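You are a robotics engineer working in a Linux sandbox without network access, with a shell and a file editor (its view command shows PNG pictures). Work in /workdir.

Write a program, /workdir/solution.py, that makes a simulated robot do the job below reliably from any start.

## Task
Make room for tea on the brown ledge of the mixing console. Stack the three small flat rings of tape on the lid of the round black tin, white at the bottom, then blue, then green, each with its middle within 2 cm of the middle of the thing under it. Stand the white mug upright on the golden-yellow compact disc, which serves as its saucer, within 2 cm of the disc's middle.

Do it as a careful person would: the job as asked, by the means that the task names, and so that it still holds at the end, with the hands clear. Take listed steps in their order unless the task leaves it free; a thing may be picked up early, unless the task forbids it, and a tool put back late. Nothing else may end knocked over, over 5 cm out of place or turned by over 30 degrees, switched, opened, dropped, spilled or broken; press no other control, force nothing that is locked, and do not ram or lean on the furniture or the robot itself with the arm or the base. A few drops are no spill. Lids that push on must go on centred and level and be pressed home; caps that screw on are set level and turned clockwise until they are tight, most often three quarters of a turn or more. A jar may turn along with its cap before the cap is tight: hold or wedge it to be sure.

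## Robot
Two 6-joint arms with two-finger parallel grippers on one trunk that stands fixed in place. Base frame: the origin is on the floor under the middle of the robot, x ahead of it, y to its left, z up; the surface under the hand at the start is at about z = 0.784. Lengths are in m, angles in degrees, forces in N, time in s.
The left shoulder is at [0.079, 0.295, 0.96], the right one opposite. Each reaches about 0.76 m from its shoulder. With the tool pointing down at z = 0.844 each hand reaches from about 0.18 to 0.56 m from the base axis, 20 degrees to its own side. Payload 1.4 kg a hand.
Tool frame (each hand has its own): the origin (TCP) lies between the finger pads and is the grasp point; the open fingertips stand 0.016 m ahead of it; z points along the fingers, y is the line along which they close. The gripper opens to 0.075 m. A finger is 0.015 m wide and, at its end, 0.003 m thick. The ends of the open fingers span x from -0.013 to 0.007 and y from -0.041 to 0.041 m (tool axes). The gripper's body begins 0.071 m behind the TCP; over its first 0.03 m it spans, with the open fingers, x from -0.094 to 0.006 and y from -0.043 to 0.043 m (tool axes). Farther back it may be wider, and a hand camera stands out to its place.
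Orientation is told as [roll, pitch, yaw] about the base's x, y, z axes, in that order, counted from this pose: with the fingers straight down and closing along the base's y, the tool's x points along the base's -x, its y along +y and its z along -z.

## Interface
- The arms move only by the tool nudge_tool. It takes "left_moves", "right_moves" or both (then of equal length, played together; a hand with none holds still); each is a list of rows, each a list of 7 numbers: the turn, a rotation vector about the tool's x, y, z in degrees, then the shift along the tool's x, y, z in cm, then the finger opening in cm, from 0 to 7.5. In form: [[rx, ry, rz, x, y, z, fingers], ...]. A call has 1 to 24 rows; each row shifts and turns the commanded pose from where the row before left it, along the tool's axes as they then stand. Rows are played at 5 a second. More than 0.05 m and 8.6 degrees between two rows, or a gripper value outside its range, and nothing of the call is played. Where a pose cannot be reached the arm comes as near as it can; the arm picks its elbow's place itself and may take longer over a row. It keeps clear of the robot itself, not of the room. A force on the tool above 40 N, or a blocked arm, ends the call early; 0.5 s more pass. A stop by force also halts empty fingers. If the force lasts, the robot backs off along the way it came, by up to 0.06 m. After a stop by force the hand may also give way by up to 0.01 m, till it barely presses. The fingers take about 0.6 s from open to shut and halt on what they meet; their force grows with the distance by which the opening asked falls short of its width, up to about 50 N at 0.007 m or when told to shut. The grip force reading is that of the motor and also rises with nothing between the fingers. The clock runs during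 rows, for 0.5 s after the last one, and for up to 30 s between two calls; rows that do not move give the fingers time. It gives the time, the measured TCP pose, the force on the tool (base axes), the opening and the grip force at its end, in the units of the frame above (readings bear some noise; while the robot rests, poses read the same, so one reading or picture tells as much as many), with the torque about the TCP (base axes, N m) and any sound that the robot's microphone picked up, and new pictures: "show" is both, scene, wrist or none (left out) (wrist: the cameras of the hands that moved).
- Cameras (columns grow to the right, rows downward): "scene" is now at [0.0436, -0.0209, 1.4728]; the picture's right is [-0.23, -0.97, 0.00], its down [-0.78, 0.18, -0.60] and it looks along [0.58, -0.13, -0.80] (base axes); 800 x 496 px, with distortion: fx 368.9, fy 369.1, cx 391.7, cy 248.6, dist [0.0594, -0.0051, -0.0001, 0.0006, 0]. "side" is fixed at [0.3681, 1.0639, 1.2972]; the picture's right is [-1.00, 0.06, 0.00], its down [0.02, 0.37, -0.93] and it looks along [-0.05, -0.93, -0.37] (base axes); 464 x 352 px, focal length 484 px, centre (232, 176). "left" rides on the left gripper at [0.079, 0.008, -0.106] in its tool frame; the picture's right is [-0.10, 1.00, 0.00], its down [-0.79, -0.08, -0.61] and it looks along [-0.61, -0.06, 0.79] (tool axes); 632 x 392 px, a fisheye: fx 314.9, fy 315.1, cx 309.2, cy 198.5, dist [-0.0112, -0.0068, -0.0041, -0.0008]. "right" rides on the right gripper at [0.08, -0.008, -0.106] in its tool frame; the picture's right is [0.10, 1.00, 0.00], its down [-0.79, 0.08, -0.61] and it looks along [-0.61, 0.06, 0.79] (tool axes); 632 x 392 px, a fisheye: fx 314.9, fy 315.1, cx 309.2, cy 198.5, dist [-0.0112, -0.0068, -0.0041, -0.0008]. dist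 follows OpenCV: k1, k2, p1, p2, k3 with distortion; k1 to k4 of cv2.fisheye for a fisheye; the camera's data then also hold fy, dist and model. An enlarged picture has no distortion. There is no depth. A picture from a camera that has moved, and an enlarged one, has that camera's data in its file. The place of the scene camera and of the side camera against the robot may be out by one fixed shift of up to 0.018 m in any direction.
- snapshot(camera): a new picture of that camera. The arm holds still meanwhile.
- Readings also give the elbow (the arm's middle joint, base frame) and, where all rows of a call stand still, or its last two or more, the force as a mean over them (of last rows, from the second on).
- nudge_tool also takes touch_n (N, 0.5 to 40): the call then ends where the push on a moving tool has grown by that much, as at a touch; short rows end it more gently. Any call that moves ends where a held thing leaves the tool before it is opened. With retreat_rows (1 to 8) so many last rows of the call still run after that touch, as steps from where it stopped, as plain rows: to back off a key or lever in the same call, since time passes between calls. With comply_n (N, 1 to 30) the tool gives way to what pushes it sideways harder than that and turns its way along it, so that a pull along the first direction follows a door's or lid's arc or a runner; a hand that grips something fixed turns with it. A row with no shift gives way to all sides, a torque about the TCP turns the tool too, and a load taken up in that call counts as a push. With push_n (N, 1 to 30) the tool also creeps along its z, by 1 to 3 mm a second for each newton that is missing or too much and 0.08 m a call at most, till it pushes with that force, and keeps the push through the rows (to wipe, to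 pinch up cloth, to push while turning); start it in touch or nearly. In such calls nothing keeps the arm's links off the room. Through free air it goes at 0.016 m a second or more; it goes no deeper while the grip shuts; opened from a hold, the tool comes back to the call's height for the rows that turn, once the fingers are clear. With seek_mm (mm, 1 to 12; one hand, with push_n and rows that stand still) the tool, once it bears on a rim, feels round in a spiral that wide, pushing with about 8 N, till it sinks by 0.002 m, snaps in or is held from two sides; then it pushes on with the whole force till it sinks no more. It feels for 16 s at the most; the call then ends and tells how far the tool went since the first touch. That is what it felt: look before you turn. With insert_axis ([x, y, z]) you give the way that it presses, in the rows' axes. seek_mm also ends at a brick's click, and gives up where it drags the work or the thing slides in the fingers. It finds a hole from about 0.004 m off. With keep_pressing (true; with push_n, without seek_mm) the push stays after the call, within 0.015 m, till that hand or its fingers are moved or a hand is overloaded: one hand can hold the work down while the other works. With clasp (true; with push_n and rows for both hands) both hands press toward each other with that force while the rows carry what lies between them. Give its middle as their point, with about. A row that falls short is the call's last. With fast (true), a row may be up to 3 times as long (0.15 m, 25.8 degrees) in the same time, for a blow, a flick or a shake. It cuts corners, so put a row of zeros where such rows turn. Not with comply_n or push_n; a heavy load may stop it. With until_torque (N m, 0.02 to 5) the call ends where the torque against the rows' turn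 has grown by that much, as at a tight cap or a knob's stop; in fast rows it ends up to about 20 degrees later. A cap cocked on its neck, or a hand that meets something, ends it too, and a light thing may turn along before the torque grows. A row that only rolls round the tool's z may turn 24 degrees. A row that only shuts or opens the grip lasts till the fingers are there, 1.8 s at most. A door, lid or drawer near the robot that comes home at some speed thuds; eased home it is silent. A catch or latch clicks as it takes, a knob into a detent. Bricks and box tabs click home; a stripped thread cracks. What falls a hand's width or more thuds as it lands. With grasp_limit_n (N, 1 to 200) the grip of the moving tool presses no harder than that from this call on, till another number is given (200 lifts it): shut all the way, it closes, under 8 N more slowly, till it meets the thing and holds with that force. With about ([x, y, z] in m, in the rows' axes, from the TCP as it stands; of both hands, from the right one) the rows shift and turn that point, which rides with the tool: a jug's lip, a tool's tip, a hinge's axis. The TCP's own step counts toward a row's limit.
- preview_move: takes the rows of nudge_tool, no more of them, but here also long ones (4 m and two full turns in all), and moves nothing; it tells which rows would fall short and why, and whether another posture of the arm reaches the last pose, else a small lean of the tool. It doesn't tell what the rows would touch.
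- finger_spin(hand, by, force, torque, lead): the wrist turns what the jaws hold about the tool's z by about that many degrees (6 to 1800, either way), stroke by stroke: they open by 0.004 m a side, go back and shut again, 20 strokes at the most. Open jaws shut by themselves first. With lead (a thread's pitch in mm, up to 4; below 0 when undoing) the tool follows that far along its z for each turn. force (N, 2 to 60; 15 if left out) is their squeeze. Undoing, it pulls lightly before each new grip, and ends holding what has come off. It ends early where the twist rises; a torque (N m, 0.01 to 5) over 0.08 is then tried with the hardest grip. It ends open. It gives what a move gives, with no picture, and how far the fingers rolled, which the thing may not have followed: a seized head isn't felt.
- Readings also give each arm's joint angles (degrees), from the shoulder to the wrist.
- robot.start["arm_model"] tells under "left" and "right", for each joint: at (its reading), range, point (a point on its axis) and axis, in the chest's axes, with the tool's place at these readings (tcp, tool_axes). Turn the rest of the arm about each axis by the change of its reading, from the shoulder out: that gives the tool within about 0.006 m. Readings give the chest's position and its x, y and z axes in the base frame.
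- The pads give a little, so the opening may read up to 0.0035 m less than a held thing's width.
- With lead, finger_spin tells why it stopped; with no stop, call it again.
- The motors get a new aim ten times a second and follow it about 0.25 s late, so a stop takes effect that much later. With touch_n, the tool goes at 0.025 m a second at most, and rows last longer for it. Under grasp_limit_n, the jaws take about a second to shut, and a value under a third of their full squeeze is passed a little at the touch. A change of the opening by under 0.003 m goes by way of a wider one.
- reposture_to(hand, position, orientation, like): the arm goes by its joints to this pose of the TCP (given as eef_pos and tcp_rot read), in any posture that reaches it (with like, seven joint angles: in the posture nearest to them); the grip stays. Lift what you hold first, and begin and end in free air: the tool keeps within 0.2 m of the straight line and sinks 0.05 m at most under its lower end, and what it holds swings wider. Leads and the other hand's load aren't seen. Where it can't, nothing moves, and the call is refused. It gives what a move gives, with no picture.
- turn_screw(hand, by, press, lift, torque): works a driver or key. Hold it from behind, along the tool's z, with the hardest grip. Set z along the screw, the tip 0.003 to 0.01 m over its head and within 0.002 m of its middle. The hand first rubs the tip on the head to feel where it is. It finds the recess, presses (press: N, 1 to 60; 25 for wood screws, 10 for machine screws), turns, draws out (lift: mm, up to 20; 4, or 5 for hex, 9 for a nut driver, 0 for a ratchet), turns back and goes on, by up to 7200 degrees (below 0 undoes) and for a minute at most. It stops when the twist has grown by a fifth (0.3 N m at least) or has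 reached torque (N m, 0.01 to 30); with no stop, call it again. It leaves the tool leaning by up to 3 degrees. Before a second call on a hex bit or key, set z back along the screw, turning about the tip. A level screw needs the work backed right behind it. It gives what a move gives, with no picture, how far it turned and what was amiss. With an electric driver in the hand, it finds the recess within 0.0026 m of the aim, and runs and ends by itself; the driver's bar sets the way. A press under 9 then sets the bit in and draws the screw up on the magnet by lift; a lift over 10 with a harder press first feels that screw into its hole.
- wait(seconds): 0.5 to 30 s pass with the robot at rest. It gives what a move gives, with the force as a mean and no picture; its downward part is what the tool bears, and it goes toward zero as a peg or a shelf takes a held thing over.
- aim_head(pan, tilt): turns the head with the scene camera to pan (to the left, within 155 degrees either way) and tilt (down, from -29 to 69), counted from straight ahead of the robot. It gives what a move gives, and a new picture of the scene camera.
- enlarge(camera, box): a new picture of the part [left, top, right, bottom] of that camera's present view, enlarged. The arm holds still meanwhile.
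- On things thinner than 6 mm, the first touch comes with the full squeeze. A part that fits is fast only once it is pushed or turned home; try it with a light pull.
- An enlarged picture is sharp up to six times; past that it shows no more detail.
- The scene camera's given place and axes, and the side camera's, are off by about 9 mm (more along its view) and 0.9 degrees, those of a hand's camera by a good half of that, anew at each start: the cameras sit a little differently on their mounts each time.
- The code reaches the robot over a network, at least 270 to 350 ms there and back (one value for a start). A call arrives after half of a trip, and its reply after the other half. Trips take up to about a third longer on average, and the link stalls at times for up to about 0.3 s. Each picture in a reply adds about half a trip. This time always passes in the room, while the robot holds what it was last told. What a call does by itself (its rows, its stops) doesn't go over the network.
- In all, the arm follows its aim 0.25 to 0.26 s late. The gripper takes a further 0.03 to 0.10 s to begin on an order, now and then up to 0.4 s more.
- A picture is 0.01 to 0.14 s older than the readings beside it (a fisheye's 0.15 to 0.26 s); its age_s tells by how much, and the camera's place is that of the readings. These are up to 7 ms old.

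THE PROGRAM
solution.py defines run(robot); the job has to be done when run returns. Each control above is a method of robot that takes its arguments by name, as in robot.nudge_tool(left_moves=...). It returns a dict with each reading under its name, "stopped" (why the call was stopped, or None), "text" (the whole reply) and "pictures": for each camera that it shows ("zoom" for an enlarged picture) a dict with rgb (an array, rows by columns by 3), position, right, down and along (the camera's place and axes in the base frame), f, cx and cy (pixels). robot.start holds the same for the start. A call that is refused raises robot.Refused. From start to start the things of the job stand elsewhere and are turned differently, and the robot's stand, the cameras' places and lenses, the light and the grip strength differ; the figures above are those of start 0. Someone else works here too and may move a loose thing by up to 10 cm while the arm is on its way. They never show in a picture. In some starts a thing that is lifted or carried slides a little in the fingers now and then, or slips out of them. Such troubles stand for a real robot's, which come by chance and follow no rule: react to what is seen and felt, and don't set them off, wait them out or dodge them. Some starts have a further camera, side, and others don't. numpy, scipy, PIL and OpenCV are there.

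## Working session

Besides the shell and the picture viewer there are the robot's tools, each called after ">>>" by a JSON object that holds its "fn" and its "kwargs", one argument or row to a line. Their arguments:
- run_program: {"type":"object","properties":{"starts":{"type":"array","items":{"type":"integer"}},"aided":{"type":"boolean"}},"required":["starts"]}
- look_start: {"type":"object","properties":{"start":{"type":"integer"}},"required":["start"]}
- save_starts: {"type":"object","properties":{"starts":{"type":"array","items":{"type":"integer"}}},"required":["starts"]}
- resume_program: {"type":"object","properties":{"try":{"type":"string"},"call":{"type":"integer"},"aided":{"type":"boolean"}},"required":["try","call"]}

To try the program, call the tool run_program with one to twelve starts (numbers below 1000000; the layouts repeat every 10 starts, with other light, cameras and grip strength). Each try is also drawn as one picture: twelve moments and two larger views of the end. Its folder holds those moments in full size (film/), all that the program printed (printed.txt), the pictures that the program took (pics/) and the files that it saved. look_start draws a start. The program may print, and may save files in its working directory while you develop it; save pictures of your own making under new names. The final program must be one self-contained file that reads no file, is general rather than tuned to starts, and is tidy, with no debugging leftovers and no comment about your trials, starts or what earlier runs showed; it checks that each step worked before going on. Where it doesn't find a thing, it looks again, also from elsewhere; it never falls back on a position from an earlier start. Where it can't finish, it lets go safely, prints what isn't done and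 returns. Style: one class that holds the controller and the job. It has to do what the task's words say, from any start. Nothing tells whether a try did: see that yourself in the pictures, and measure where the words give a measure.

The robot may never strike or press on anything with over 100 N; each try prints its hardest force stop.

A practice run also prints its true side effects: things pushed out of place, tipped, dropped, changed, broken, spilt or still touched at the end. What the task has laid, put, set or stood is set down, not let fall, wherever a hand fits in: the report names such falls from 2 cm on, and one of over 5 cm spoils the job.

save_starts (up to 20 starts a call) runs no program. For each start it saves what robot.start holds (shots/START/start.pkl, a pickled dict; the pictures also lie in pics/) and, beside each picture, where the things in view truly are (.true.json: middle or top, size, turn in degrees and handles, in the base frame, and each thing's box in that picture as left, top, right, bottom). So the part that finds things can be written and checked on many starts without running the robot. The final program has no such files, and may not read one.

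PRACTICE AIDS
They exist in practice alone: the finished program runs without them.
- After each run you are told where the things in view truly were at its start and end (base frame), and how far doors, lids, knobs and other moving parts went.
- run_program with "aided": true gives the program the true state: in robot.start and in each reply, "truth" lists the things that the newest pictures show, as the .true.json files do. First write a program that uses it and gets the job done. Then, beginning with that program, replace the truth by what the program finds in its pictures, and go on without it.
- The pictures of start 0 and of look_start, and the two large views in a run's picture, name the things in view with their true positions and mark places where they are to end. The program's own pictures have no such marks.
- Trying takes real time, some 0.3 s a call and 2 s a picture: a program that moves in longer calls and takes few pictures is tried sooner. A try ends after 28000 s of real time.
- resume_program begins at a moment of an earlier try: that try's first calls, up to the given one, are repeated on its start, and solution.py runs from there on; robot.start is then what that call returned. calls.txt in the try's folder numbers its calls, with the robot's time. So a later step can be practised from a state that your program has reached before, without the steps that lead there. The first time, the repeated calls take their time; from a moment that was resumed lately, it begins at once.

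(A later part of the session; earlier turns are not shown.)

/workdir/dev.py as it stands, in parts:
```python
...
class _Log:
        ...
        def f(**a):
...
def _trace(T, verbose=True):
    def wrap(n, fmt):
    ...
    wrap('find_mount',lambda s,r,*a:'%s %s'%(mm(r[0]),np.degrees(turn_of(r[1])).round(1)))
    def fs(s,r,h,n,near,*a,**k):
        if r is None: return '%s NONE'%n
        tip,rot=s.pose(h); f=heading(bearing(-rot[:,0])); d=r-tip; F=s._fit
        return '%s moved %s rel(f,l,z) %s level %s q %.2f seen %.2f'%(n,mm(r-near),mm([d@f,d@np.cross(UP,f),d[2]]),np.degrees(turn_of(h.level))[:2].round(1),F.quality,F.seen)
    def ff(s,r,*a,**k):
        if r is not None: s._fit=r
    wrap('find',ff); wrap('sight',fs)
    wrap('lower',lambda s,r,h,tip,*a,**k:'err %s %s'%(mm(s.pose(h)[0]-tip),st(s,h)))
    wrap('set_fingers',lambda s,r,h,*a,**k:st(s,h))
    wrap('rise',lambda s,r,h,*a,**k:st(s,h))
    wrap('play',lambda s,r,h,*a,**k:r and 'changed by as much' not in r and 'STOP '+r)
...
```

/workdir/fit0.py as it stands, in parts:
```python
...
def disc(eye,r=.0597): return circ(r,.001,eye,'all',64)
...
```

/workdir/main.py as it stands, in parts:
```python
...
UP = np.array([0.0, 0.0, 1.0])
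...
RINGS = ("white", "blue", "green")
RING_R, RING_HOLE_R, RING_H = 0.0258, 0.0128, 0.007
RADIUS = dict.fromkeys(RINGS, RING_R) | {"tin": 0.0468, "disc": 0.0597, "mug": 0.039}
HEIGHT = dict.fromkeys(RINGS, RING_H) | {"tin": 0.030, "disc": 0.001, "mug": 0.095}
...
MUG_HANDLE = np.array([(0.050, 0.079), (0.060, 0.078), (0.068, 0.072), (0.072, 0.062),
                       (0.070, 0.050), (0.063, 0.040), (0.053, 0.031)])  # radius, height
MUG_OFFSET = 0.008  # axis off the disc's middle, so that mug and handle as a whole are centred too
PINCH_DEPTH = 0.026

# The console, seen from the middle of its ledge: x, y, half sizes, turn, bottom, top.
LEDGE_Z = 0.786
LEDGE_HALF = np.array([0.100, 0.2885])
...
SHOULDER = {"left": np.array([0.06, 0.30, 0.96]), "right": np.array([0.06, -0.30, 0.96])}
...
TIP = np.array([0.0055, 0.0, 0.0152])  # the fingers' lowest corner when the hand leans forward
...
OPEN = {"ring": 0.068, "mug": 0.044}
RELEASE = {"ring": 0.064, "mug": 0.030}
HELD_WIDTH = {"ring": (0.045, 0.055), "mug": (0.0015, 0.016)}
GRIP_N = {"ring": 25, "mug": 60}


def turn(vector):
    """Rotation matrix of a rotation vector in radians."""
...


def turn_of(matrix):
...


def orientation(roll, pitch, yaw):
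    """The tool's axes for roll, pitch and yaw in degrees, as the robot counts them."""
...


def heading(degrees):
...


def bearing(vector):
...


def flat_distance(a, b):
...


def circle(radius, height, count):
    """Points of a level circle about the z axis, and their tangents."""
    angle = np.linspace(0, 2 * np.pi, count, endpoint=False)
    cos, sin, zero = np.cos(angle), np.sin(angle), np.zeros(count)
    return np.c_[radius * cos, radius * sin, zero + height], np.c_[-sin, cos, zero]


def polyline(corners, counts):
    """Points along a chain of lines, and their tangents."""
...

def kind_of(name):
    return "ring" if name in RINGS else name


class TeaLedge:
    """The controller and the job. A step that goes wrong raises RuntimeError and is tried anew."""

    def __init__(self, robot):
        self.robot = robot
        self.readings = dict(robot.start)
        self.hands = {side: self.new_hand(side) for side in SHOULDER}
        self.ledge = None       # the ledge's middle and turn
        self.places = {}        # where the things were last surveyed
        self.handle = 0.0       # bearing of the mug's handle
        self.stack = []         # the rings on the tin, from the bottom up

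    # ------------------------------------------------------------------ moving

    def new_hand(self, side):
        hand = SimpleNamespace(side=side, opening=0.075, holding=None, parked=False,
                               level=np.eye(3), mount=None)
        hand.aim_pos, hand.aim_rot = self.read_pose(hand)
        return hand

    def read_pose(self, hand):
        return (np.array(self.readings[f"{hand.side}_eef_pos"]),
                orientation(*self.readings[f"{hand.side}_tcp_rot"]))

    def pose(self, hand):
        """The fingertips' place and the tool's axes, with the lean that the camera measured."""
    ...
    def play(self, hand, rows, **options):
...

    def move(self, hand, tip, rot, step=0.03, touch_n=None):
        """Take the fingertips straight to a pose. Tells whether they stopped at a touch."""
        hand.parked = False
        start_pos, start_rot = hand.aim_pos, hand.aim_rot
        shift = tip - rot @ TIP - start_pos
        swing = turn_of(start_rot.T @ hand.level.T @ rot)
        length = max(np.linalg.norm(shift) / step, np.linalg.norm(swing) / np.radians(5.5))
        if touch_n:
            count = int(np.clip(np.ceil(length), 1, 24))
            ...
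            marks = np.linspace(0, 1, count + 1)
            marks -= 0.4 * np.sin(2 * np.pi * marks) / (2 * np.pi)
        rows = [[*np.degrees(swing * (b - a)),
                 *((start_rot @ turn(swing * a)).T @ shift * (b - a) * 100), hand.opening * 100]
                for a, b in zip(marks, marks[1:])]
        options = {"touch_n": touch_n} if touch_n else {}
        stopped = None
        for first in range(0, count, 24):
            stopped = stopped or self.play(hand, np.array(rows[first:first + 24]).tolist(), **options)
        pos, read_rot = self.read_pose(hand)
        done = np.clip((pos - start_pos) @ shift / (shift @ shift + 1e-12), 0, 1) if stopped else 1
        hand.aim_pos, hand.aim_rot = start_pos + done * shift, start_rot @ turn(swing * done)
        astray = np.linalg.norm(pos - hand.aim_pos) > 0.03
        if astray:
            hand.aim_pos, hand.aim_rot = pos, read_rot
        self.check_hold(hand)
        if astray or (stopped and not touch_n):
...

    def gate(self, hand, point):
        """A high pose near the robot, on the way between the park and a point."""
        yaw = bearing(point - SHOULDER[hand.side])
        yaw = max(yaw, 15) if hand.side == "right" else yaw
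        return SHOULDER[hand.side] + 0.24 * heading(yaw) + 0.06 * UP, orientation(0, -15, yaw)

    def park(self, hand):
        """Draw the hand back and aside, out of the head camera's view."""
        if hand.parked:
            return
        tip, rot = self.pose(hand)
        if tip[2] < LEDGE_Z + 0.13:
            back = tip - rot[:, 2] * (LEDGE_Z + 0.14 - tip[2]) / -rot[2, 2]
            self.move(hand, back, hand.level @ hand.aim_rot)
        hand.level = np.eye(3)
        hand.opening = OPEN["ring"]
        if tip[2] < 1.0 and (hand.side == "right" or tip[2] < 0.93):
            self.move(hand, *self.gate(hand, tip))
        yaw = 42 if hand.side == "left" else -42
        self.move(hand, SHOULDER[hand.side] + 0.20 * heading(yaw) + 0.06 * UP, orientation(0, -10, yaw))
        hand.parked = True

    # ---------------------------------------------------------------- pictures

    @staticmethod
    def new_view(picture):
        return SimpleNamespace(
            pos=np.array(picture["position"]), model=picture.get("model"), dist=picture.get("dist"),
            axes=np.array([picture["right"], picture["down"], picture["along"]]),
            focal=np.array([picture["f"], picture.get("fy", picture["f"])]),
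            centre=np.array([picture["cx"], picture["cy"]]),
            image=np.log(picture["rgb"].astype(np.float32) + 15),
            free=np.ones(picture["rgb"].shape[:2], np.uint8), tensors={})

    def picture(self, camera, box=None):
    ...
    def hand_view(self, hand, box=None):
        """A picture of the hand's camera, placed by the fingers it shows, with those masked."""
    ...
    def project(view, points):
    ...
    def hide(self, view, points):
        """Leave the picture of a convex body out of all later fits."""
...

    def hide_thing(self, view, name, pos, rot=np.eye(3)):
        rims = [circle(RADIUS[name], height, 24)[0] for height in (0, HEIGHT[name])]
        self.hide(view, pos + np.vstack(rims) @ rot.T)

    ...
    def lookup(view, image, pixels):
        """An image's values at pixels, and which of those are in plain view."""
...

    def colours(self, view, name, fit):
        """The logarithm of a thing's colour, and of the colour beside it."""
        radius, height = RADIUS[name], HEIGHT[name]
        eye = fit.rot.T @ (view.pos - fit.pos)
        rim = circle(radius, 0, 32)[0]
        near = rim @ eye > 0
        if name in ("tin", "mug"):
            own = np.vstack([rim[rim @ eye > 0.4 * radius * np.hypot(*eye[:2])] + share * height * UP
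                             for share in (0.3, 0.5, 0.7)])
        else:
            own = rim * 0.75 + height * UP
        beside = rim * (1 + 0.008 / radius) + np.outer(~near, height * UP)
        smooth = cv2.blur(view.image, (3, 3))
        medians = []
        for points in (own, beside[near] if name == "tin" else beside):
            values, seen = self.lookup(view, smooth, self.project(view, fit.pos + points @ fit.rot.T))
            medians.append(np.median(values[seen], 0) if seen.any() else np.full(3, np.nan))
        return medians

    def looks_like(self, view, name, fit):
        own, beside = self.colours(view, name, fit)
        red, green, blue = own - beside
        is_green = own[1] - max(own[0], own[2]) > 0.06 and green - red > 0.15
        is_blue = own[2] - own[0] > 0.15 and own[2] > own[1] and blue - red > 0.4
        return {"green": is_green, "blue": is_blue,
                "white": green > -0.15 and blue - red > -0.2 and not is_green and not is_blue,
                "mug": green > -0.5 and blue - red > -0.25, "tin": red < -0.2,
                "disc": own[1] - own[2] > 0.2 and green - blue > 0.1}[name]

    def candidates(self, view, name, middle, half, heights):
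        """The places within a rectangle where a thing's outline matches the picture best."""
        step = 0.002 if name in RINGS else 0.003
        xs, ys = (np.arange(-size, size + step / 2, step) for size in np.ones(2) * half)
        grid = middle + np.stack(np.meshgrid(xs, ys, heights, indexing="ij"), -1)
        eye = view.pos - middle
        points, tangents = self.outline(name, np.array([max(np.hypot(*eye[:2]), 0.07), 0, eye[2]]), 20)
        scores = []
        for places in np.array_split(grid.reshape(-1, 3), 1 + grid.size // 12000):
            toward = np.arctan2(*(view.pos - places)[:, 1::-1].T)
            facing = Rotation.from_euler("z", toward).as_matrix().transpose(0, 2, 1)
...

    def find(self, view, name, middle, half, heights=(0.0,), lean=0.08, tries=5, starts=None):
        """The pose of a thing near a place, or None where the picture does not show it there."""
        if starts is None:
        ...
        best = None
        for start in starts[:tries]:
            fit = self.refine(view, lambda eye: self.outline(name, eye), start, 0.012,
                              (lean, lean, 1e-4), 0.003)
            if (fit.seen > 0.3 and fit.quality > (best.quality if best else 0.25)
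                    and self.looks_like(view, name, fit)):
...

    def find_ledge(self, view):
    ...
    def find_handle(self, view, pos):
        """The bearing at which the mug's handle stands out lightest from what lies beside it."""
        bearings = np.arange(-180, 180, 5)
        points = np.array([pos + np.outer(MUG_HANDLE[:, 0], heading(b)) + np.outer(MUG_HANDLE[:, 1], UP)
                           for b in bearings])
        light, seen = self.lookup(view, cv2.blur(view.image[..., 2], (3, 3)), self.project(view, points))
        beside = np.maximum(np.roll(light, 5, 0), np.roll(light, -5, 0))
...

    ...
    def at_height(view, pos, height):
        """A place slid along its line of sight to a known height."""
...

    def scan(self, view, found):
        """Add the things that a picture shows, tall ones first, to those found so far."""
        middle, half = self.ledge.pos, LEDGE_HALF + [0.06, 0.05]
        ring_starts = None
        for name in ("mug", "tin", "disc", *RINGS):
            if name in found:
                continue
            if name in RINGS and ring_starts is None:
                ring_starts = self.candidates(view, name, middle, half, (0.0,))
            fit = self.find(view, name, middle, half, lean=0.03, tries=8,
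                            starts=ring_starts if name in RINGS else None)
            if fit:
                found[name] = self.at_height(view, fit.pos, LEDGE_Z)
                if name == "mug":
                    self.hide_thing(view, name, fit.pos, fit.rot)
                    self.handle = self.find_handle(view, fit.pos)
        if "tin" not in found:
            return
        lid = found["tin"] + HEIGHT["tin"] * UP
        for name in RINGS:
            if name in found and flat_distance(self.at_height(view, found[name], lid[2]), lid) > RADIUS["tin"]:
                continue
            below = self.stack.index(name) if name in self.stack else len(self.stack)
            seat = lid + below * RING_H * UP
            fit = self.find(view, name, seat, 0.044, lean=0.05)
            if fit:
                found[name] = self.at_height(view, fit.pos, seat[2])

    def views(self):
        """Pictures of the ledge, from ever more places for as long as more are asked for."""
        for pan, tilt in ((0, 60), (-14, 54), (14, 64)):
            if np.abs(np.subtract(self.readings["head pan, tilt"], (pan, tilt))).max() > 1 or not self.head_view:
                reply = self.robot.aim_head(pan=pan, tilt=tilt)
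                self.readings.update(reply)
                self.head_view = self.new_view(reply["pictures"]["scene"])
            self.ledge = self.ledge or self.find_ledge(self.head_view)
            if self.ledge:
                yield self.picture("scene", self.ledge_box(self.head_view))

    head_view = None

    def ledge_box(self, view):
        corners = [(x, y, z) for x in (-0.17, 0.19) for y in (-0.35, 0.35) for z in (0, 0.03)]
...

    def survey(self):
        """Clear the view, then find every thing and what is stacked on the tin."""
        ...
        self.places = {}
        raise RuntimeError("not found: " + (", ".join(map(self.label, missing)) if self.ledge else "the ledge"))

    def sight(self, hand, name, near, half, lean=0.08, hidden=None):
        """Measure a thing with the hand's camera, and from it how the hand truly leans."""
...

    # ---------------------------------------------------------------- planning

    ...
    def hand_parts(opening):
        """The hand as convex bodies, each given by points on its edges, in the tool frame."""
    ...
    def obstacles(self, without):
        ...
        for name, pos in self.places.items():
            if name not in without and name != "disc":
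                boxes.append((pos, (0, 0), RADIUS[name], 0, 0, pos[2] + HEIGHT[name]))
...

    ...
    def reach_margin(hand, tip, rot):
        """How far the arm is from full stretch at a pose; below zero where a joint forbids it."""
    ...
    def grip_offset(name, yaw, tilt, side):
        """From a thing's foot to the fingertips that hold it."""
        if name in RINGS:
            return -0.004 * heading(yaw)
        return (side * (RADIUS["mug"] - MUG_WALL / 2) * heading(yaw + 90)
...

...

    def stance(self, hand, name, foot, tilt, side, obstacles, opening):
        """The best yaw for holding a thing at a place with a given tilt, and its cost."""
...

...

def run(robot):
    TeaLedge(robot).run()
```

```bash
cd /workdir && cp main.py main_v1.py && python3 - <<'E'
s=open('main.py').read()
def rep(a,b,n=1):
    global s
    assert s.count(a)>=1,a
    s=s.replace(a,b) if n==0 else s.replace(a,b,n)
def between(a,b,new):
    global s
    i=s.index(a); j=s.index(b,i)
    s=s[:i]+new+s[j:]

rep('''HELD_WIDTH = {"ring": (0.045, 0.055), "mug": (0.0015, 0.016)}''','''HELD_WIDTH = {"ring": (0.035, 0.056), "mug": (0.0012, 0.020)}''')
rep('''def circle(radius''','''def uprighting(axis):
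    """The shortest turn that sets an axis upright, as a rotation vector."""
    normal = np.cross(axis, UP)
    return normal * np.arctan2(np.linalg.norm(normal), axis[2]) / (np.linalg.norm(normal) + 1e-12)


def circle(radius''')
rep('''        self.ledge = None       # the ledge's middle and turn
''','''        self.ledge = None       # the ledge's middle and turn
        self.head = None        # the head's pan and tilt, and its whole view from there
''')
between('    def new_hand','    def read_pose','''    def new_hand(self, side):
        hand = SimpleNamespace(
            side=side, opening=0.075, parked=False,
            mount=None,          # where the fingers are for the hand's camera
            level=np.eye(3),     # from the turn that the joints read to the true one
            shift=np.zeros(3),   # from the survey's places to those that the joints read
            load=None)           # the held thing: its name, and its foot and axis from the fingertips
        hand.aim_pos, hand.aim_rot = self.read_pose(hand)
        return hand

''')
between('    def move(self','    def gate','''    def move(self, hand, tip, rot, step=0.03):
        """Take the fingertips straight to a pose, easing in and out, by about a step a row."""
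        hand.parked = False
        start_pos, start_rot = hand.aim_pos, hand.aim_rot
        shift = tip - rot @ TIP - start_pos
        swing = turn_of(start_rot.T @ hand.level.T @ rot)
        count = 2 + int(np.ceil(max(np.linalg.norm(shift) / step, np.linalg.norm(swing) / np.radians(5.5))))
        marks = np.linspace(0, 1, count + 1)
        marks -= 0.4 * np.sin(2 * np.pi * marks) / (2 * np.pi)
        rows = [[*np.degrees(swing * (b - a)),
                 *((start_rot @ turn(swing * a)).T @ shift * (b - a) * 100), hand.opening * 100]
                for a, b in zip(marks, marks[1:])]
        stopped = None
        for first in range(0, count, 24):
            stopped = stopped or self.play(hand, np.array(rows[first:first + 24]).tolist())
        hand.aim_pos, hand.aim_rot = start_pos + shift, start_rot @ turn(swing)
        failed = stopped or np.linalg.norm(self.read_pose(hand)[0] - hand.aim_pos) > 0.035
        if failed:
            hand.aim_pos, hand.aim_rot = self.read_pose(hand)
        self.check_hold(hand)
        if failed:
            raise RuntimeError(f"the {hand.side} hand did not get there: {stopped or 'it fell short'}")

    def set_fingers(self, hand, opening, **options):
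        hand.opening = opening
        self.play(hand, [[0, 0, 0, 0, 0, 0, opening * 100]] * 3, **options)

    def check_hold(self, hand):
        if hand.load:
            low, high = HELD_WIDTH[kind_of(hand.load.name)]
            if not low <= self.readings[f"{hand.side}_opening"] <= high:
                name, hand.load = hand.load.name, None
                raise RuntimeError(f"the {label(name)} is not in the fingers")

    def lower(self, hand, tip, rot, touch):
        """Come down on a point in stages, steering out the arm's drift.

        With touch, aim a little lower till the soft arm stays behind, then take the push off again.
        """
        bias = np.zeros(3)
        for height in (0.016, 0.007) if touch else (0.030, 0.014, 0.0):
            goal = tip + height * UP
            if self.pose(hand)[0][2] > goal[2] + 0.003:
                self.move(hand, goal + bias, rot, step=0.008)
                bias += np.clip(goal - self.pose(hand)[0], -0.008, 0.008)
        if touch:
            for depth in (0.005, 0.008, 0.011):
                self.move(hand, tip + bias - depth * UP, rot, step=0.004)
                above = self.pose(hand)[0][2] - tip[2]
                if above < 0.0025 and above + depth > 0.0035:
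                    break
            self.move(hand, np.r_[(tip + bias)[:2], self.pose(hand)[0][2]], rot)

    def rise(self, hand, height):
        tip = self.pose(hand)[0]
        if tip[2] < height:
            self.move(hand, np.r_[tip[:2], height], hand.level @ hand.aim_rot, step=0.012)

''')
between('    def park(self','    # ---------------------------------------------------------------- pictures','''    def park(self, hand):
        """Draw the empty hand up, back and aside, out of the head camera's view."""
        if hand.parked:
            return
        tip = self.pose(hand)[0]
        self.rise(hand, min(tip[2] + 0.04, LEDGE_Z + 0.125))
        tip, rot = self.pose(hand)
        if tip[2] < LEDGE_Z + 0.115:
            back = tip - rot[:, 2] * (LEDGE_Z + 0.135 - tip[2]) / -rot[2, 2]
            self.move(hand, back, hand.level @ hand.aim_rot)
        hand.level = np.eye(3)
        hand.opening = OPEN["ring"]
        if tip[2] < 1.0 and (hand.side == "right" or tip[2] < 0.93):
            self.move(hand, *self.gate(hand, tip))
        yaw = 42 if hand.side == "left" else -42
        self.move(hand, SHOULDER[hand.side] + 0.20 * heading(yaw) + 0.06 * UP, orientation(0, -10, yaw))
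        hand.parked = True

''')
rep('''def kind_of(name):
    return "ring" if name in RINGS else name
''','''def kind_of(name):
    return "ring" if name in RINGS else name


def label(name):
    return f"{name} ring" if name in RINGS else name


def body(name):
    """Points on a round thing's two rims, from the middle of its foot."""
    return np.vstack([circle(RADIUS[name], height, 24)[0] for height in (0, HEIGHT[name])])


def handle_points(degrees, aside=0.0):
    """Points along the mug's handle when it stands at a bearing, from the middle of the mug's foot."""
    return (np.outer(MUG_HANDLE[:, 0], heading(degrees)) + np.outer(MUG_HANDLE[:, 1], UP)
            + aside * heading(degrees + 90))
''')
between('    def hide_thing','    @staticmethod\n    def lookup','')
rep('''        points = np.array([pos + np.outer(MUG_HANDLE[:, 0], heading(b)) + np.outer(MUG_HANDLE[:, 1], UP)
                           for b in bearings])
''','''        points = pos + np.array([handle_points(degrees) for degrees in bearings])
''')
rep("own = rim * 0.75 + height * UP","own = rim * (0.85 if name == \"disc\" else 0.75) + height * UP")
between('    def scan(self','    def ledge_box','''    def scan(self, view, found):
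        """Add the things that a picture shows to those found so far. Tall ones hide the others."""
        middle, half = self.ledge.pos, LEDGE_HALF + [0.06, 0.05]
        for name in ("mug", "tin", "disc"):
            known = name in found
            fit = self.find(view, name, *((found[name], 0.03) if known else (middle, half)), lean=0.03)
            if fit is None:
                continue
            if not known:
                found[name] = self.at_height(view, fit.pos, LEDGE_Z)
            if name == "tin":
                self.scan_lid(view, fit.pos, found)
            if name != "disc":
                self.hide(view, fit.pos + body(name) @ fit.rot.T)
            if name == "mug":
                self.handle = self.handle if known else self.find_handle(view, fit.pos)
                self.hide(view, fit.pos + np.vstack([handle_points(self.handle, aside) + lift * UP
                                                     for aside in (-0.01, 0.01) for lift in (-0.007, 0.007)]))
        starts = self.candidates(view, RINGS[0], middle, half, (0.0,))
        for name in RINGS:
            fit = name not in found and self.find(view, name, middle, half, lean=0.03, starts=starts)
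            if fit:
                found[name] = self.at_height(view, fit.pos, LEDGE_Z)

    def scan_lid(self, view, tin, found):
        """Add the rings that show on the tin's lid, from the top of the stack down."""
        for name in [ring for ring in RINGS if ring not in self.stack] + self.stack[::-1]:
            below = self.stack.index(name) if name in self.stack else len(self.stack)
            seat = tin + (HEIGHT["tin"] + below * RING_H) * UP
            fit = name not in found and self.find(view, name, seat, 0.044, lean=0.05)
            offset = fit and self.at_height(view, fit.pos, seat[2]) - tin
            if fit and np.hypot(*offset[:2]) < RADIUS["tin"]:
                found[name] = found["tin"] + offset
                self.hide(view, fit.pos + body(name) @ fit.rot.T)

    def head_view(self, pan, tilt):
        """An enlarged picture of the ledge from the head, or None where the ledge does not show."""
        if self.head is None or self.head.aim != (pan, tilt):
            reply = self.robot.aim_head(pan=pan, tilt=tilt)
            self.readings.update(reply)
            self.head = SimpleNamespace(aim=(pan, tilt), view=self.new_view(reply["pictures"]["scene"]))
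        self.ledge = self.ledge or self.find_ledge(self.head.view)
        return self.ledge and self.picture("scene", self.ledge_box(self.head.view))

    def views(self):
        """Pictures of the ledge, from ever more places for as long as more are asked for."""
        for pan, tilt in ((0, 60), (-12, 54)):
            view = self.head_view(pan, tilt)
            if view:
                yield view
        for side, across, yaw in (("left", 0.14, -50), ("right", -0.10, 50),
                                  ("left", 0.20, 0), ("right", -0.14, 20)) if self.ledge else ():
            hand = self.hands[side]
            tip = self.ledge.pos + self.ledge.rot @ [0.0, across, 0.15]
            self.move(hand, *self.gate(hand, tip))
            self.move(hand, tip, orientation(0, -32, yaw))
            view = self.hand_view(hand)
            self.park(hand)
            yield view

''')
rep('''map(self.label, missing)''','''map(label, missing)''')
between('    def sight(self','    # ---------------------------------------------------------------- planning','''    def sight(self, hand, name, near, half):
        """Measure a thing with the hand's camera, and from it how the hand truly leans."""
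        box = (150, 0, 470, 320) if name in ("mug", "disc") else (180, 0, 440, 260)
        view = self.hand_view(hand, None if half > 0.05 else box)
        if hand.load:
            self.sight_load(hand, view)
        heights = (-0.01, 0.0, 0.01) if half > 0.02 else (0.0,)
        fit = self.find(view, name, near, half, heights, lean=0.04 if hand.load else 0.08)
        if fit is None:
            return None
        tcp = self.read_pose(hand)[0]
        hand.level = fit.rot.T @ hand.level
        return tcp + fit.rot.T @ (fit.pos - tcp)

    def sight_load(self, hand, view):
        """Measure how the held thing sits in the fingers, and mask it."""
        load = hand.load
        tip, rot = self.pose(hand)
        foot, lean = tip + rot @ load.foot, turn(-uprighting(rot @ load.axis))
        fit = self.find(view, load.name, foot, 0.012, (-0.008, 0.0), lean=0.2)
        if fit:
            foot, lean = fit.pos, fit.rot
            load.foot, load.axis = rot.T @ (foot - tip), rot.T @ lean[:, 2]
        self.hide(view, foot + body(load.name) @ lean.T)

''')
between('    def stance(self','def run(robot)','''    def stance(self, hand, name, foot, tilt, side, obstacles, picking):
        """The cost of holding a thing at a place with a given tilt, and the best yaw for it."""
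        cloud = np.vstack(self.hand_parts((OPEN if picking else RELEASE)[kind_of(name)])) - TIP
        natural = bearing(foot - SHOULDER[hand.side])
        best = (np.inf, natural)
        for yaw in natural + np.arange(-60, 61, 10):
            rot = orientation(0, -tilt, yaw)
            tip = foot + self.grip_offset(name, yaw, tilt, side)
            above, outlook = tip + 0.04 * UP, self.outlook(name, foot, yaw)
            tips = (tip, above, (above + outlook) / 2, outlook)
            margin = min(self.reach_margin(hand, place, rot) for place in tips)
            if margin < 0.008:
                continue
            gaps = self.gaps(np.vstack([place + cloud @ rot.T for place in tips]), obstacles)
            cost = ((np.maximum(0.02 - gaps, 0) / 0.007) ** 2).sum() + 100 * (gaps.min() < -0.002)
            cost += (max(0.035 - margin, 0) / 0.015) ** 2 + ((yaw - natural) / 30) ** 2
            if name == "mug" and picking:
                cost += 100 * (heading(self.handle) @ heading(yaw + 90 * side) > 0.3)
            best = min(best, (cost, yaw))
        return best

    def plan(self, name, base):
        """The hand, tilt, side and yaw for taking a thing to its base, or None where no hand can."""
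        goal = self.seat(name, base, self.places[base])
        on_tin = ["tin", *self.stack] if name in self.stack else []
        here, there = self.obstacles([name, *on_tin]), self.obstacles([name, *self.under(base)])
        options = []
        for hand in self.hands.values():
            for tilt in (20, 25, 30, 35, 40):
                for side in (1, -1) if name == "mug" else (0,):
                    cost, yaw = self.stance(hand, name, self.places[name], tilt, side, here, True)
                    cost += self.stance(hand, name, goal, tilt, side, there, False)[0] + ((tilt - 24) / 7) ** 2
                    options.append(SimpleNamespace(cost=cost, hand=hand, tilt=tilt, side=side, yaw=yaw))
        best = min(options, key=lambda option: option.cost)
        return best if best.cost < 100 else None

    def free_spot(self, name, near):
        """The place on the ledge nearest to a point where a thing has room round it."""
        grid = np.stack(np.meshgrid(np.arange(-0.05, 0.051, 0.02), np.arange(-0.22, 0.221, 0.02), [0.0]), -1)
        spots = self.ledge.pos + grid.reshape(-1, 3) @ self.ledge.rot.T
        room = np.min([np.hypot(*(spots - pos)[:, :2].T) - RADIUS[other] - RADIUS[name]
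                       for other, pos in self.places.items() if other not in (name, "spot")], 0)
        return spots[(np.hypot(*(spots - near)[:, :2].T) + 10 * np.maximum(0.035 - room, 0)).argmin()]

    def route(self, hand, tip, rot):
        """Waypoints to above a pose: the lowest and then shortest way that hand and load clear."""
        start, start_rot = self.pose(hand)
        load = hand.load
        cloud = np.vstack([np.vstack(self.hand_parts(self.readings[f"{hand.side}_opening"])) - TIP,
                           load.foot + body(load.name) @ start_rot])
        swing = turn_of(rot @ start_rot.T)
        obstacles = self.obstacles([load.name])
        options = []
        for detour in (0.0, 0.05, 0.10):
            corners = np.array([start, (start + tip) / 2 - [detour, 0, 0], tip]) * [1, 1, 0]
            way = polyline(corners, (8, 8))[0] - hand.shift
            sweep = np.vstack([point + cloud @ (turn(swing * share) @ start_rot).T
                               for point, share in zip(way, np.linspace(0, 1, len(way)))])
            for lift in np.arange(0, 0.101, 0.01):
                height = (tip[2] + lift) * UP
                cost = lift + 0.2 * detour + 30 * max(0.008 - self.gaps(sweep + height, obstacles).min(), 0)
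                poses = [(corners[1] + height, turn(swing / 2) @ start_rot), (corners[2] + height, rot)]
                options.append((cost, poses if detour else poses[1:]))
        return min(options, key=lambda option: option[0])[1]

    # ----------------------------------------------------------------- the job

    def under(self, base):
        """The things that carry what is set on a base."""
        return [base, *self.stack] if base == "tin" else [base]

    def seat(self, name, base, pos):
        """Where a thing's foot belongs on its base: the tin, the disc or a free spot."""
        rings = [ring for ring in self.under(base)[1:] if ring != name]
        return pos + (HEIGHT.get(base, 0.0) + len(rings) * RING_H) * UP

    def pick(self, name, grip):
        hand, kind = grip.hand, kind_of(name)
        rot = orientation(0, -grip.tilt, grip.yaw)
        offset = self.grip_offset(name, grip.yaw, grip.tilt, grip.side)
        hover = (PINCH_DEPTH + 0.02 if name == "mug" else 0.03) * UP

        def locate(near, half):
            pos = self.sight(hand, name, near, half)
            if pos is None:
                raise RuntimeError(f"the {label(name)} is no longer where it was")
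            return pos

        if hand.side == "right":
            self.move(hand, *self.gate(hand, self.places[name]))
        self.move(hand, self.outlook(name, self.places[name], grip.yaw), rot)
        foot = locate(self.places[name], 0.032)
        hand.opening = OPEN[kind]
        for _ in range(3):
            self.move(hand, foot + offset + hover, rot, step=0.02)
            foot = locate(foot, 0.016)
            self.lower(hand, foot + offset, rot, touch=name in RINGS)
            foot = locate(foot, 0.016)
            miss = self.pose(hand)[0] - foot - offset
            if (np.abs([miss @ heading(grip.yaw), miss @ heading(grip.yaw + 90), miss[2]]) < GRIP_PLAY[kind]).all():
                break
        else:
            raise RuntimeError(f"the fingers do not get round the {label(name)}")
        hand.shift = foot - self.places[name]
        self.set_fingers(hand, 0.0, grasp_limit_n=GRIP_N[kind])
        tip, rot = self.pose(hand)
        hand.load = SimpleNamespace(name=name, foot=rot.T @ (foot - tip), axis=rot[2],
                                    handle=rot.T @ heading(self.handle), origin=self.places[name])
        try:
            self.check_hold(hand)
        except RuntimeError:
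            self.set_fingers(hand, OPEN[kind])
            raise
        self.stack = [ring for ring in self.stack if ring != name]

    def setting_pose(self, hand, base, pos, rot):
        """The fingertips' pose near a given turn that stands the load upright on its base."""
        load = hand.load
        swing = uprighting(rot @ load.axis)
        rot = turn(swing * min(1.0, np.radians(15) / (np.linalg.norm(swing) + 1e-9))) @ rot
        foot = self.seat(load.name, base, pos)
        if base == "disc":
            foot = foot - MUG_OFFSET * heading(bearing(rot @ load.handle))
        return foot - rot @ load.foot, rot

    def carry(self, base, grip):
        """Bring the load over its base as last seen. Gives the hand's turn there."""
        hand, name = grip.hand, grip.hand.load.name
        cost, yaw = self.stance(hand, name, self.seat(name, base, self.places[base]), grip.tilt, grip.side,
                                self.obstacles([name, *self.under(base)]), False)
        if cost >= 100:
            raise RuntimeError(f"the {hand.side} hand cannot set the {label(name)} on the {base}")
        rot = orientation(0, -grip.tilt, yaw)
        tip, upright = self.setting_pose(hand, base, self.places[base] + hand.shift, rot)
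        poses = self.route(hand, tip + HOVER * UP, upright)
        self.rise(hand, poses[0][0][2])
        for pose in poses:
            self.move(hand, *pose, step=0.016)
        return rot

    def find_again(self, hand, base):
        """Look round for a base that has been moved, from the hand and then from the head."""
        pos = self.sight(hand, base, self.places[base] + hand.shift, 0.12)
        if pos is not None:
            self.places[base] = np.r_[(pos - hand.shift)[:2], LEDGE_Z]
            return
        view = self.head_view(*self.head.aim)
        fit = self.find(view, base, self.places[base], 0.12, lean=0.03)
        if fit is None:
            raise RuntimeError(f"the {base} is no longer where it was")
        self.places[base] = self.at_height(view, fit.pos, LEDGE_Z)

    def bear_on(self, hand, base, rot):
        """Lower the load on a base under the hand. Tells whether it was seen to stand there."""
        pos = self.sight(hand, base, self.places[base] + hand.shift, 0.032)
        for _ in range(3):
            if pos is not None:
                tip, upright = self.setting_pose(hand, base, pos, rot)
                self.move(hand, tip + HOVER * UP, upright, step=0.01)
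                pos = self.sight(hand, base, pos, 0.016)
            if pos is not None:
                self.lower(hand, *self.setting_pose(hand, base, pos, rot), touch=True)
                pos = self.sight(hand, base, pos, 0.016)
            if pos is None:
                return False
            miss = self.pose(hand)[0] - self.setting_pose(hand, base, pos, self.pose(hand)[1])[0]
            if np.hypot(*miss[:2]) < 0.006 and miss[2] < 0.005:
                return True
        raise RuntimeError(f"the {label(hand.load.name)} does not come to rest on the {base}")

    def release(self, hand):
        name, hand.load = hand.load.name, None
        self.set_fingers(hand, RELEASE[kind_of(name)])

    def place(self, base, grip):
        hand, name = grip.hand, grip.hand.load.name
        for _ in range(3):
            rot = self.carry(base, grip)
            if base == "spot":
                self.lower(hand, *self.setting_pose(hand, base, self.places[base] + hand.shift, rot), touch=True)
            elif not self.bear_on(hand, base, rot):
                self.find_again(hand, base)
                continue
            self.release(hand)
            if base == "tin":
                self.stack.append(name)
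            return
        raise RuntimeError(f"the {base} is not to be made out from the hand")

    def transfer(self, name, base):
        """Set a thing on its base; where one hand cannot, on a free spot between the two."""
        grip = None if base == "spot" else self.plan(name, base)
        if grip is None:
            toward = self.places[name] if base == "spot" else self.places[base]
            self.places["spot"] = self.free_spot(name, (self.places[name] + toward) / 2)
            base, grip = "spot", self.plan(name, "spot")
        if grip is None:
            raise RuntimeError(f"no hand can get at the {label(name)}")
        self.pick(name, grip)
        try:
            self.place(base, grip)
        except (RuntimeError, self.robot.Refused):
            self.put_aside(grip)
            raise

    def put_aside(self, grip):
        """Set down what the hand still holds, on the free ledge near where it was taken."""
        hand = grip.hand
        try:
            if hand.load:
                self.places["spot"] = self.free_spot(hand.load.name, hand.load.origin)
                self.place("spot", grip)
        finally:
            if hand.load:
                tip, rot = self.pose(hand)
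                floor = LEDGE_Z + hand.shift[2] - (rot @ hand.load.foot)[2]
                self.move(hand, np.r_[tip[:2], floor], rot, step=0.002, touch_n=10)
                self.release(hand)

    def next_step(self):
        """The thing to move next and its base, or None once the survey shows the job done."""
        for level, name in enumerate(self.stack):
            off_centre = name in self.places and flat_distance(self.places[name], self.places["tin"]) > RING_PLAY
            if name != RINGS[level] or off_centre:
                top = self.stack[-1]
                return top, "tin" if top == RINGS[level] == name else "spot"
        if len(self.stack) < len(RINGS):
            return RINGS[len(self.stack)], "tin"
        middle = self.places["mug"] + MUG_OFFSET * heading(self.handle)
        return ("mug", "disc") if flat_distance(middle, self.places["disc"]) > MUG_PLAY else None

    def run(self):
        for _ in range(12):
            try:
                self.survey()
                step = self.next_step()
                if step is None:
                    print("Done: the rings are stacked on the tin and the mug stands on the disc.")
                    return
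                self.transfer(*step)
            except (RuntimeError, self.robot.Refused) as trouble:
                print(f"Looking again: {trouble}")


''')
rep('''GRIP_N = {"ring": 25, "mug": 60}
''','''GRIP_N = {"ring": 25, "mug": 60}
GRIP_PLAY = {"ring": (0.005, 0.007, 0.0035), "mug": (0.007, 0.007, 0.007)}  # ahead, aside, up
HOVER = 0.020
''')
rep('''PINCH_DEPTH = 0.026
''','''PINCH_DEPTH = 0.026
RING_PLAY, MUG_PLAY = 0.010, 0.010  # how far off its base's middle a thing may be left
''')
rep('return -0.004 * heading(yaw)','return -0.003 * heading(yaw)')
rep('''if name not in without and name != "disc":''','''if name not in (*without, "disc", "spot"):''')
rep("lean=0.08, tries=5, starts=None","lean=0.08, starts=None")
rep("starts[:tries]","starts[:7]")
rep('''    def move(self, hand, tip, rot, step=0.03):''','''    def move(self, hand, tip, rot, step=0.03, **options):''')
rep("self.play(hand, np.array(rows[first:first + 24]).tolist())","self.play(hand, np.array(rows[first:first + 24]).tolist(), **options)")
rep('''        if failed:
            raise RuntimeError(f"the {hand.side} hand did''','''        if failed and "touch_n" not in options:
            raise RuntimeError(f"the {hand.side} hand did''')
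open('main.py','w').write(s)

d=open('dev.py').read()
d=d.replace("""    wrap('lower',""","""    def fl(s,r,h,v):
        tip,rot=s.pose(h); f=heading(bearing(-rot[:,0])); d=rot@h.load.foot; a=np.degrees(rot@h.load.axis); F=s._last
        return '     load (f,l,z) %s lean(f,l) %.1f %.1f %s'%(mm([d@f,d@np.cross(UP,f),d[2]]),a@f,a@np.cross(UP,f),F and 'q %.2f seen %.2f'%(F.quality,F.seen))
    wrap('sight_load',fl)
    wrap('route',lambda s,r,*a:str([mm(p).round().tolist() for p,_ in r]))
    wrap('lower',""")
d=d.replace("        if r is not None: s._fit=r","        s._last=r\n        if r is not None: s._fit=r")
open('dev.py','w').write(d)
E
cat > t_scan.py <<'E'
import main,pickle,time,sys,numpy as np,cv2
from cam import load
np.set_printoptions(precision=3,suppress=True,linewidth=200)
class R: pass
L=load(4);r=R();r.start=L[0][2];T=main.TeaLedge(r)
T.ledge=T.find_ledge(T.new_view([o for k,a,o in L if k=='aim_head'][0]['pictures']['scene']))
st={5:[],29:['white'],37:['white'],62:['white','blue'],76:['white','blue']}
for i,(k,a,o) in enumerate(L):
    if k=='enlarge' and a['camera']=='scene':
        T.stack=st[i];f={};t=time.time();T.scan(T.new_view(o['pictures']['zoom']),f);print(i,f,T.handle,time.time()-t)
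        T.places=f;print(T.next_step(),T.plan(*T.next_step()).cost,T.free_spot('white',f['tin']))
E
python3 t_scan.py; cat main.py dev.py > solution.py
```

```text
5 {'mug': array([0.515, 0.008, 0.786]), 'tin': array([0.473, 0.133, 0.786]), 'white': array([0.471, 0.133, 0.816]), 'disc': array([ 0.404, -0.188,  0.786]), 'blue': array([0.363, 0.214, 0.786]), 'green': array([0.402, 0.033, 0.786])} -100.0 2.4249064922332764
('white', 'tin') 8.287499871396971 [0.45  0.232 0.786]
29 {'mug': array([0.515, 0.008, 0.786]), 'tin': array([0.472, 0.132, 0.786]), 'white': array([0.475, 0.132, 0.816]), 'disc': array([ 0.404, -0.188,  0.786]), 'blue': array([0.363, 0.214, 0.786]), 'green': array([0.402, 0.033, 0.786])} -100.0 2.152127742767334
('blue', 'tin') 0.4109615584257389 [0.45  0.232 0.786]
37 {'mug': array([0.515, 0.008, 0.786]), 'tin': array([0.472, 0.132, 0.786]), 'white': array([0.475, 0.132, 0.816]), 'disc': array([ 0.404, -0.188,  0.786]), 'blue': array([0.444, 0.25 , 0.786]), 'green': array([0.402, 0.033, 0.786])} -100.0 2.1369433403015137
('blue', 'tin') 0.02040816326530612 [0.39  0.192 0.786]
62 {'mug': array([0.515, 0.008, 0.786]), 'tin': array([0.472, 0.132, 0.786]), 'blue': array([0.477, 0.13 , 0.823]), 'disc': array([ 0.404, -0.188,  0.786]), 'green': array([0.402, 0.033, 0.786])} -100.0 2.1851558685302734
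('green', 'tin') 0.4975162934297924 [0.43  0.232 0.786]
76 {'mug': array([0.515, 0.008, 0.786]), 'tin': array([0.472, 0.132, 0.786]), 'blue': array([0.477, 0.13 , 0.823]), 'disc': array([ 0.404, -0.188,  0.786]), 'green': array([0.402, 0.034, 0.786])} -100.0 2.143819808959961
('green', 'tin') 0.49711860045370526 [0.43  0.232 0.786]
```

```bash
cd /workdir && cat > t_feat.py <<'E'
import main,pickle,time,sys,numpy as np,cv2
from cam import load
np.set_printoptions(precision=2,suppress=True,linewidth=200)
class R: pass
old=main.TeaLedge.looks_like
def ll(s,view,name,fit):
    r=old(s,view,name,fit)
    own,beside=s.colours(view,name,fit)
    if r: print('   ',name,(fit.pos*1000).round(),'q %.2f seen %.2f'%(fit.quality,fit.seen),'lean',np.degrees(main.turn_of(fit.rot))[:2].round(1),own,beside)
    return r
main.TeaLedge.looks_like=ll
L=load(4);r=R();r.start=L[0][2];T=main.TeaLedge(r)
T.ledge=T.find_ledge(T.new_view([o for k,a,o in L if k=='aim_head'][0]['pictures']['scene']))
st={5:[],29:['white'],62:['white','blue']}
for i,(k,a,o) in enumerate(L):
    if i in st:
        T.stack=st[i];f={};T.scan(T.new_view(o['pictures']['zoom']),f);print(i)
E
python3 t_feat.py
```

```text
    mug [504.   7. 801.] q 0.73 seen 1.00 lean [ 0.4 -2.6] [5.2  5.11 4.95] [4.37 4.2  3.99]
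    tin [471. 133. 789.] q 0.68 seen 1.00 lean [-0.3 -0.4] [3.73 3.58 3.37] [4.57 4.38 4.13]
    white [479. 135. 804.] q 0.45 seen 1.00 lean [-1.8  6. ] [4.56 4.49 4.34] [4.2  4.15 4.03]
    disc [ 396. -184.  800.] q 0.76 seen 1.00 lean [-0.6  0.2] [5.01 4.74 4.09] [4.56 4.36 4.12]
    blue [359. 211. 794.] q 0.72 seen 1.00 lean [-0.  -0.3] [4.24 4.57 5.01] [4.77 4.57 4.34]
    green [398.  33. 794.] q 0.73 seen 1.00 lean [-0.2 -0.3] [4.28 4.85 4.32] [4.75 4.54 4.3 ]
5
    mug [504.   7. 801.] q 0.74 seen 1.00 lean [ 0.4 -2.5] [5.05 4.96 4.79] [4.22 4.06 3.85]
    tin [471. 131. 788.] q 0.68 seen 1.00 lean [ 0.  -0.6] [3.57 3.42 3.24] [4.43 4.24 4.  ]
    white [468. 130. 826.] q 0.79 seen 1.00 lean [-0.3 -0.2] [5.21 5.15 5.06] [4.02 3.96 3.85]
    disc [ 396. -184.  800.] q 0.76 seen 1.00 lean [-0.6  0.2] [4.86 4.59 3.95] [4.41 4.22 3.99]
    blue [359. 211. 794.] q 0.71 seen 1.00 lean [-0.1 -0.3] [4.09 4.42 4.85] [4.62 4.42 4.19]
    green [398.  33. 793.] q 0.72 seen 1.00 lean [-0.2 -0.3] [4.13 4.69 4.17] [4.59 4.39 4.15]
29
    mug [504.   7. 801.] q 0.74 seen 1.00 lean [ 0.4 -2.5] [5.05 4.97 4.79] [4.23 4.06 3.86]
    tin [471. 131. 788.] q 0.67 seen 1.00 lean [-0.2 -0.7] [3.59 3.44 3.23] [4.43 4.23 3.99]
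    blue [473. 129. 829.] q 0.70 seen 1.00 lean [ 0.1 -0.6] [4.1  4.37 4.77] [3.96 3.88 3.75]
    disc [ 396. -184.  800.] q 0.76 seen 1.00 lean [-0.6  0.2] [4.86 4.58 3.94] [4.41 4.22 3.98]
    green [398.  33. 794.] q 0.72 seen 1.00 lean [-0.2 -0.3] [4.12 4.69 4.18] [4.59 4.4  4.15]
62
```

```bash
cd /workdir && python3 - <<'E'
s=open('main.py').read()
def rep(a,b,n=1):
    global s
    assert s.count(a)>=1,a
    s=s.replace(a,b,n)
def between(a,b,new):
    global s
    i=s.index(a); j=s.index(b,i)
    s=s[:i]+new+s[j:]
between('    def colours(self','    def candidates','''    def colours(self, view, name, fit):
        """The logarithm of the colours that show on a thing, and of those beside it."""
        radius, height = RADIUS[name], HEIGHT[name]
        eye = fit.rot.T @ (view.pos - fit.pos)
        rim = circle(radius, 0, 32)[0]
        near = rim @ eye > 0
        if name in ("tin", "mug"):
            own = np.vstack([rim[rim @ eye > 0.4 * radius * np.hypot(*eye[:2])] + share * height * UP
                             for share in (0.3, 0.5, 0.7)])
        else:
            own = np.vstack([rim * share + height * UP for share in (0.65, 0.75, 0.85)])
        beside = rim * (1 + 0.008 / radius) + np.outer(~near, height * UP)
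        smooth = cv2.blur(view.image, (3, 3))
        samples = (self.lookup(view, smooth, self.project(view, fit.pos + points @ fit.rot.T))
                   for points in (own, beside[near] if name == "tin" else beside))
        return [values[seen] for values, seen in samples]

    def looks_like(self, view, name, fit):
        on_it, round_it = self.colours(view, name, fit)
        if min(len(on_it), len(round_it)) < 3:
            return False
        own = np.median(on_it, 0)
        red, green, blue = own - np.median(round_it, 0)
        if name in RINGS and np.ptp(np.percentile(on_it.max(1), (15, 85))) > 0.45:
            return False
        is_green = own[1] - max(own[0], own[2]) > 0.06 and green - red > 0.15
        is_blue = own[2] - own[0] > 0.15 and own[2] > own[1] and blue - red > 0.4
        return {"green": is_green, "blue": is_blue,
                "white": green > -0.15 and blue - red > -0.2 and not is_green and not is_blue,
                "mug": green > -0.5 and blue - red > -0.25, "tin": red < -0.2,
                "disc": own[1] - own[2] > 0.2 and green - blue > 0.1}[name]

''')
rep("else 0.25)","else 0.33)")
open('main.py','w').write(s)
s=open('t_feat.py').read()
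s=s.replace("own,beside=s.colours(view,name,fit)","own,beside=s.colours(view,name,fit)\n    if not len(own): return r\n    sp=np.ptp(np.percentile(own.max(1),(15,85)));own,beside=np.median(own,0),np.median(beside,0)").replace("if r: print(","if r or name=='white': print(r,'sp %.2f'%sp,")
open('t_feat.py','w').write(s)
E
python3 t_feat.py; cat main.py dev.py > solution.py
```

```text
True sp 0.15     mug [504.   7. 801.] q 0.73 seen 1.00 lean [ 0.4 -2.6] [5.2  5.11 4.95] [4.37 4.2  3.99]
True sp 0.24     tin [471. 133. 789.] q 0.68 seen 1.00 lean [-0.3 -0.4] [3.73 3.58 3.37] [4.57 4.38 4.13]
False sp 0.93     white [479. 135. 804.] q 0.45 seen 1.00 lean [-1.8  6. ] [4.18 4.11 3.96] [4.2  4.15 4.03]
True sp 0.43     disc [ 396. -184.  800.] q 0.76 seen 1.00 lean [-0.6  0.2] [5.01 4.76 4.11] [4.56 4.36 4.12]
True sp 0.03     white [464. 236. 794.] q 0.78 seen 1.00 lean [-0.1 -0.1] [5.34 5.28 5.19] [4.74 4.55 4.33]
True sp 0.02     blue [359. 211. 794.] q 0.72 seen 1.00 lean [-0.  -0.3] [4.24 4.57 5.01] [4.77 4.57 4.34]
True sp 0.05     green [398.  33. 794.] q 0.73 seen 1.00 lean [-0.2 -0.3] [4.28 4.85 4.32] [4.75 4.54 4.3 ]
5
True sp 0.15     mug [504.   7. 801.] q 0.74 seen 1.00 lean [ 0.4 -2.5] [5.05 4.96 4.79] [4.22 4.06 3.85]
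True sp 0.23     tin [471. 131. 788.] q 0.68 seen 1.00 lean [ 0.  -0.6] [3.57 3.42 3.24] [4.43 4.24 4.  ]
True sp 0.03     white [468. 130. 826.] q 0.79 seen 1.00 lean [-0.3 -0.2] [5.21 5.15 5.06] [4.02 3.96 3.85]
True sp 0.44     disc [ 396. -184.  800.] q 0.76 seen 1.00 lean [-0.6  0.2] [4.86 4.6  3.97] [4.41 4.22 3.99]
True sp 0.02     blue [359. 211. 794.] q 0.71 seen 1.00 lean [-0.1 -0.3] [4.09 4.42 4.85] [4.62 4.42 4.19]
True sp 0.05     green [398.  33. 793.] q 0.72 seen 1.00 lean [-0.2 -0.3] [4.13 4.69 4.17] [4.59 4.39 4.15]
29
True sp 0.17     mug [504.   7. 801.] q 0.74 seen 1.00 lean [ 0.4 -2.5] [5.05 4.97 4.79] [4.23 4.06 3.86]
True sp 0.23     tin [471. 131. 788.] q 0.67 seen 1.00 lean [-0.2 -0.7] [3.59 3.44 3.23] [4.43 4.23 3.99]
True sp 0.03     blue [473. 129. 829.] q 0.70 seen 1.00 lean [ 0.1 -0.6] [4.1  4.37 4.77] [3.96 3.88 3.75]
True sp 0.44     disc [ 396. -184.  800.] q 0.76 seen 1.00 lean [-0.6  0.2] [4.86 4.6  3.97] [4.41 4.22 3.98]
False sp 0.05     white [398.  33. 794.] q 0.72 seen 1.00 lean [-0.2 -0.3] [4.12 4.69 4.17] [4.59 4.4  4.15]
True sp 0.05     green [398.  33. 794.] q 0.72 seen 1.00 lean [-0.2 -0.3] [4.12 4.69 4.17] [4.59 4.4  4.15]
62
```

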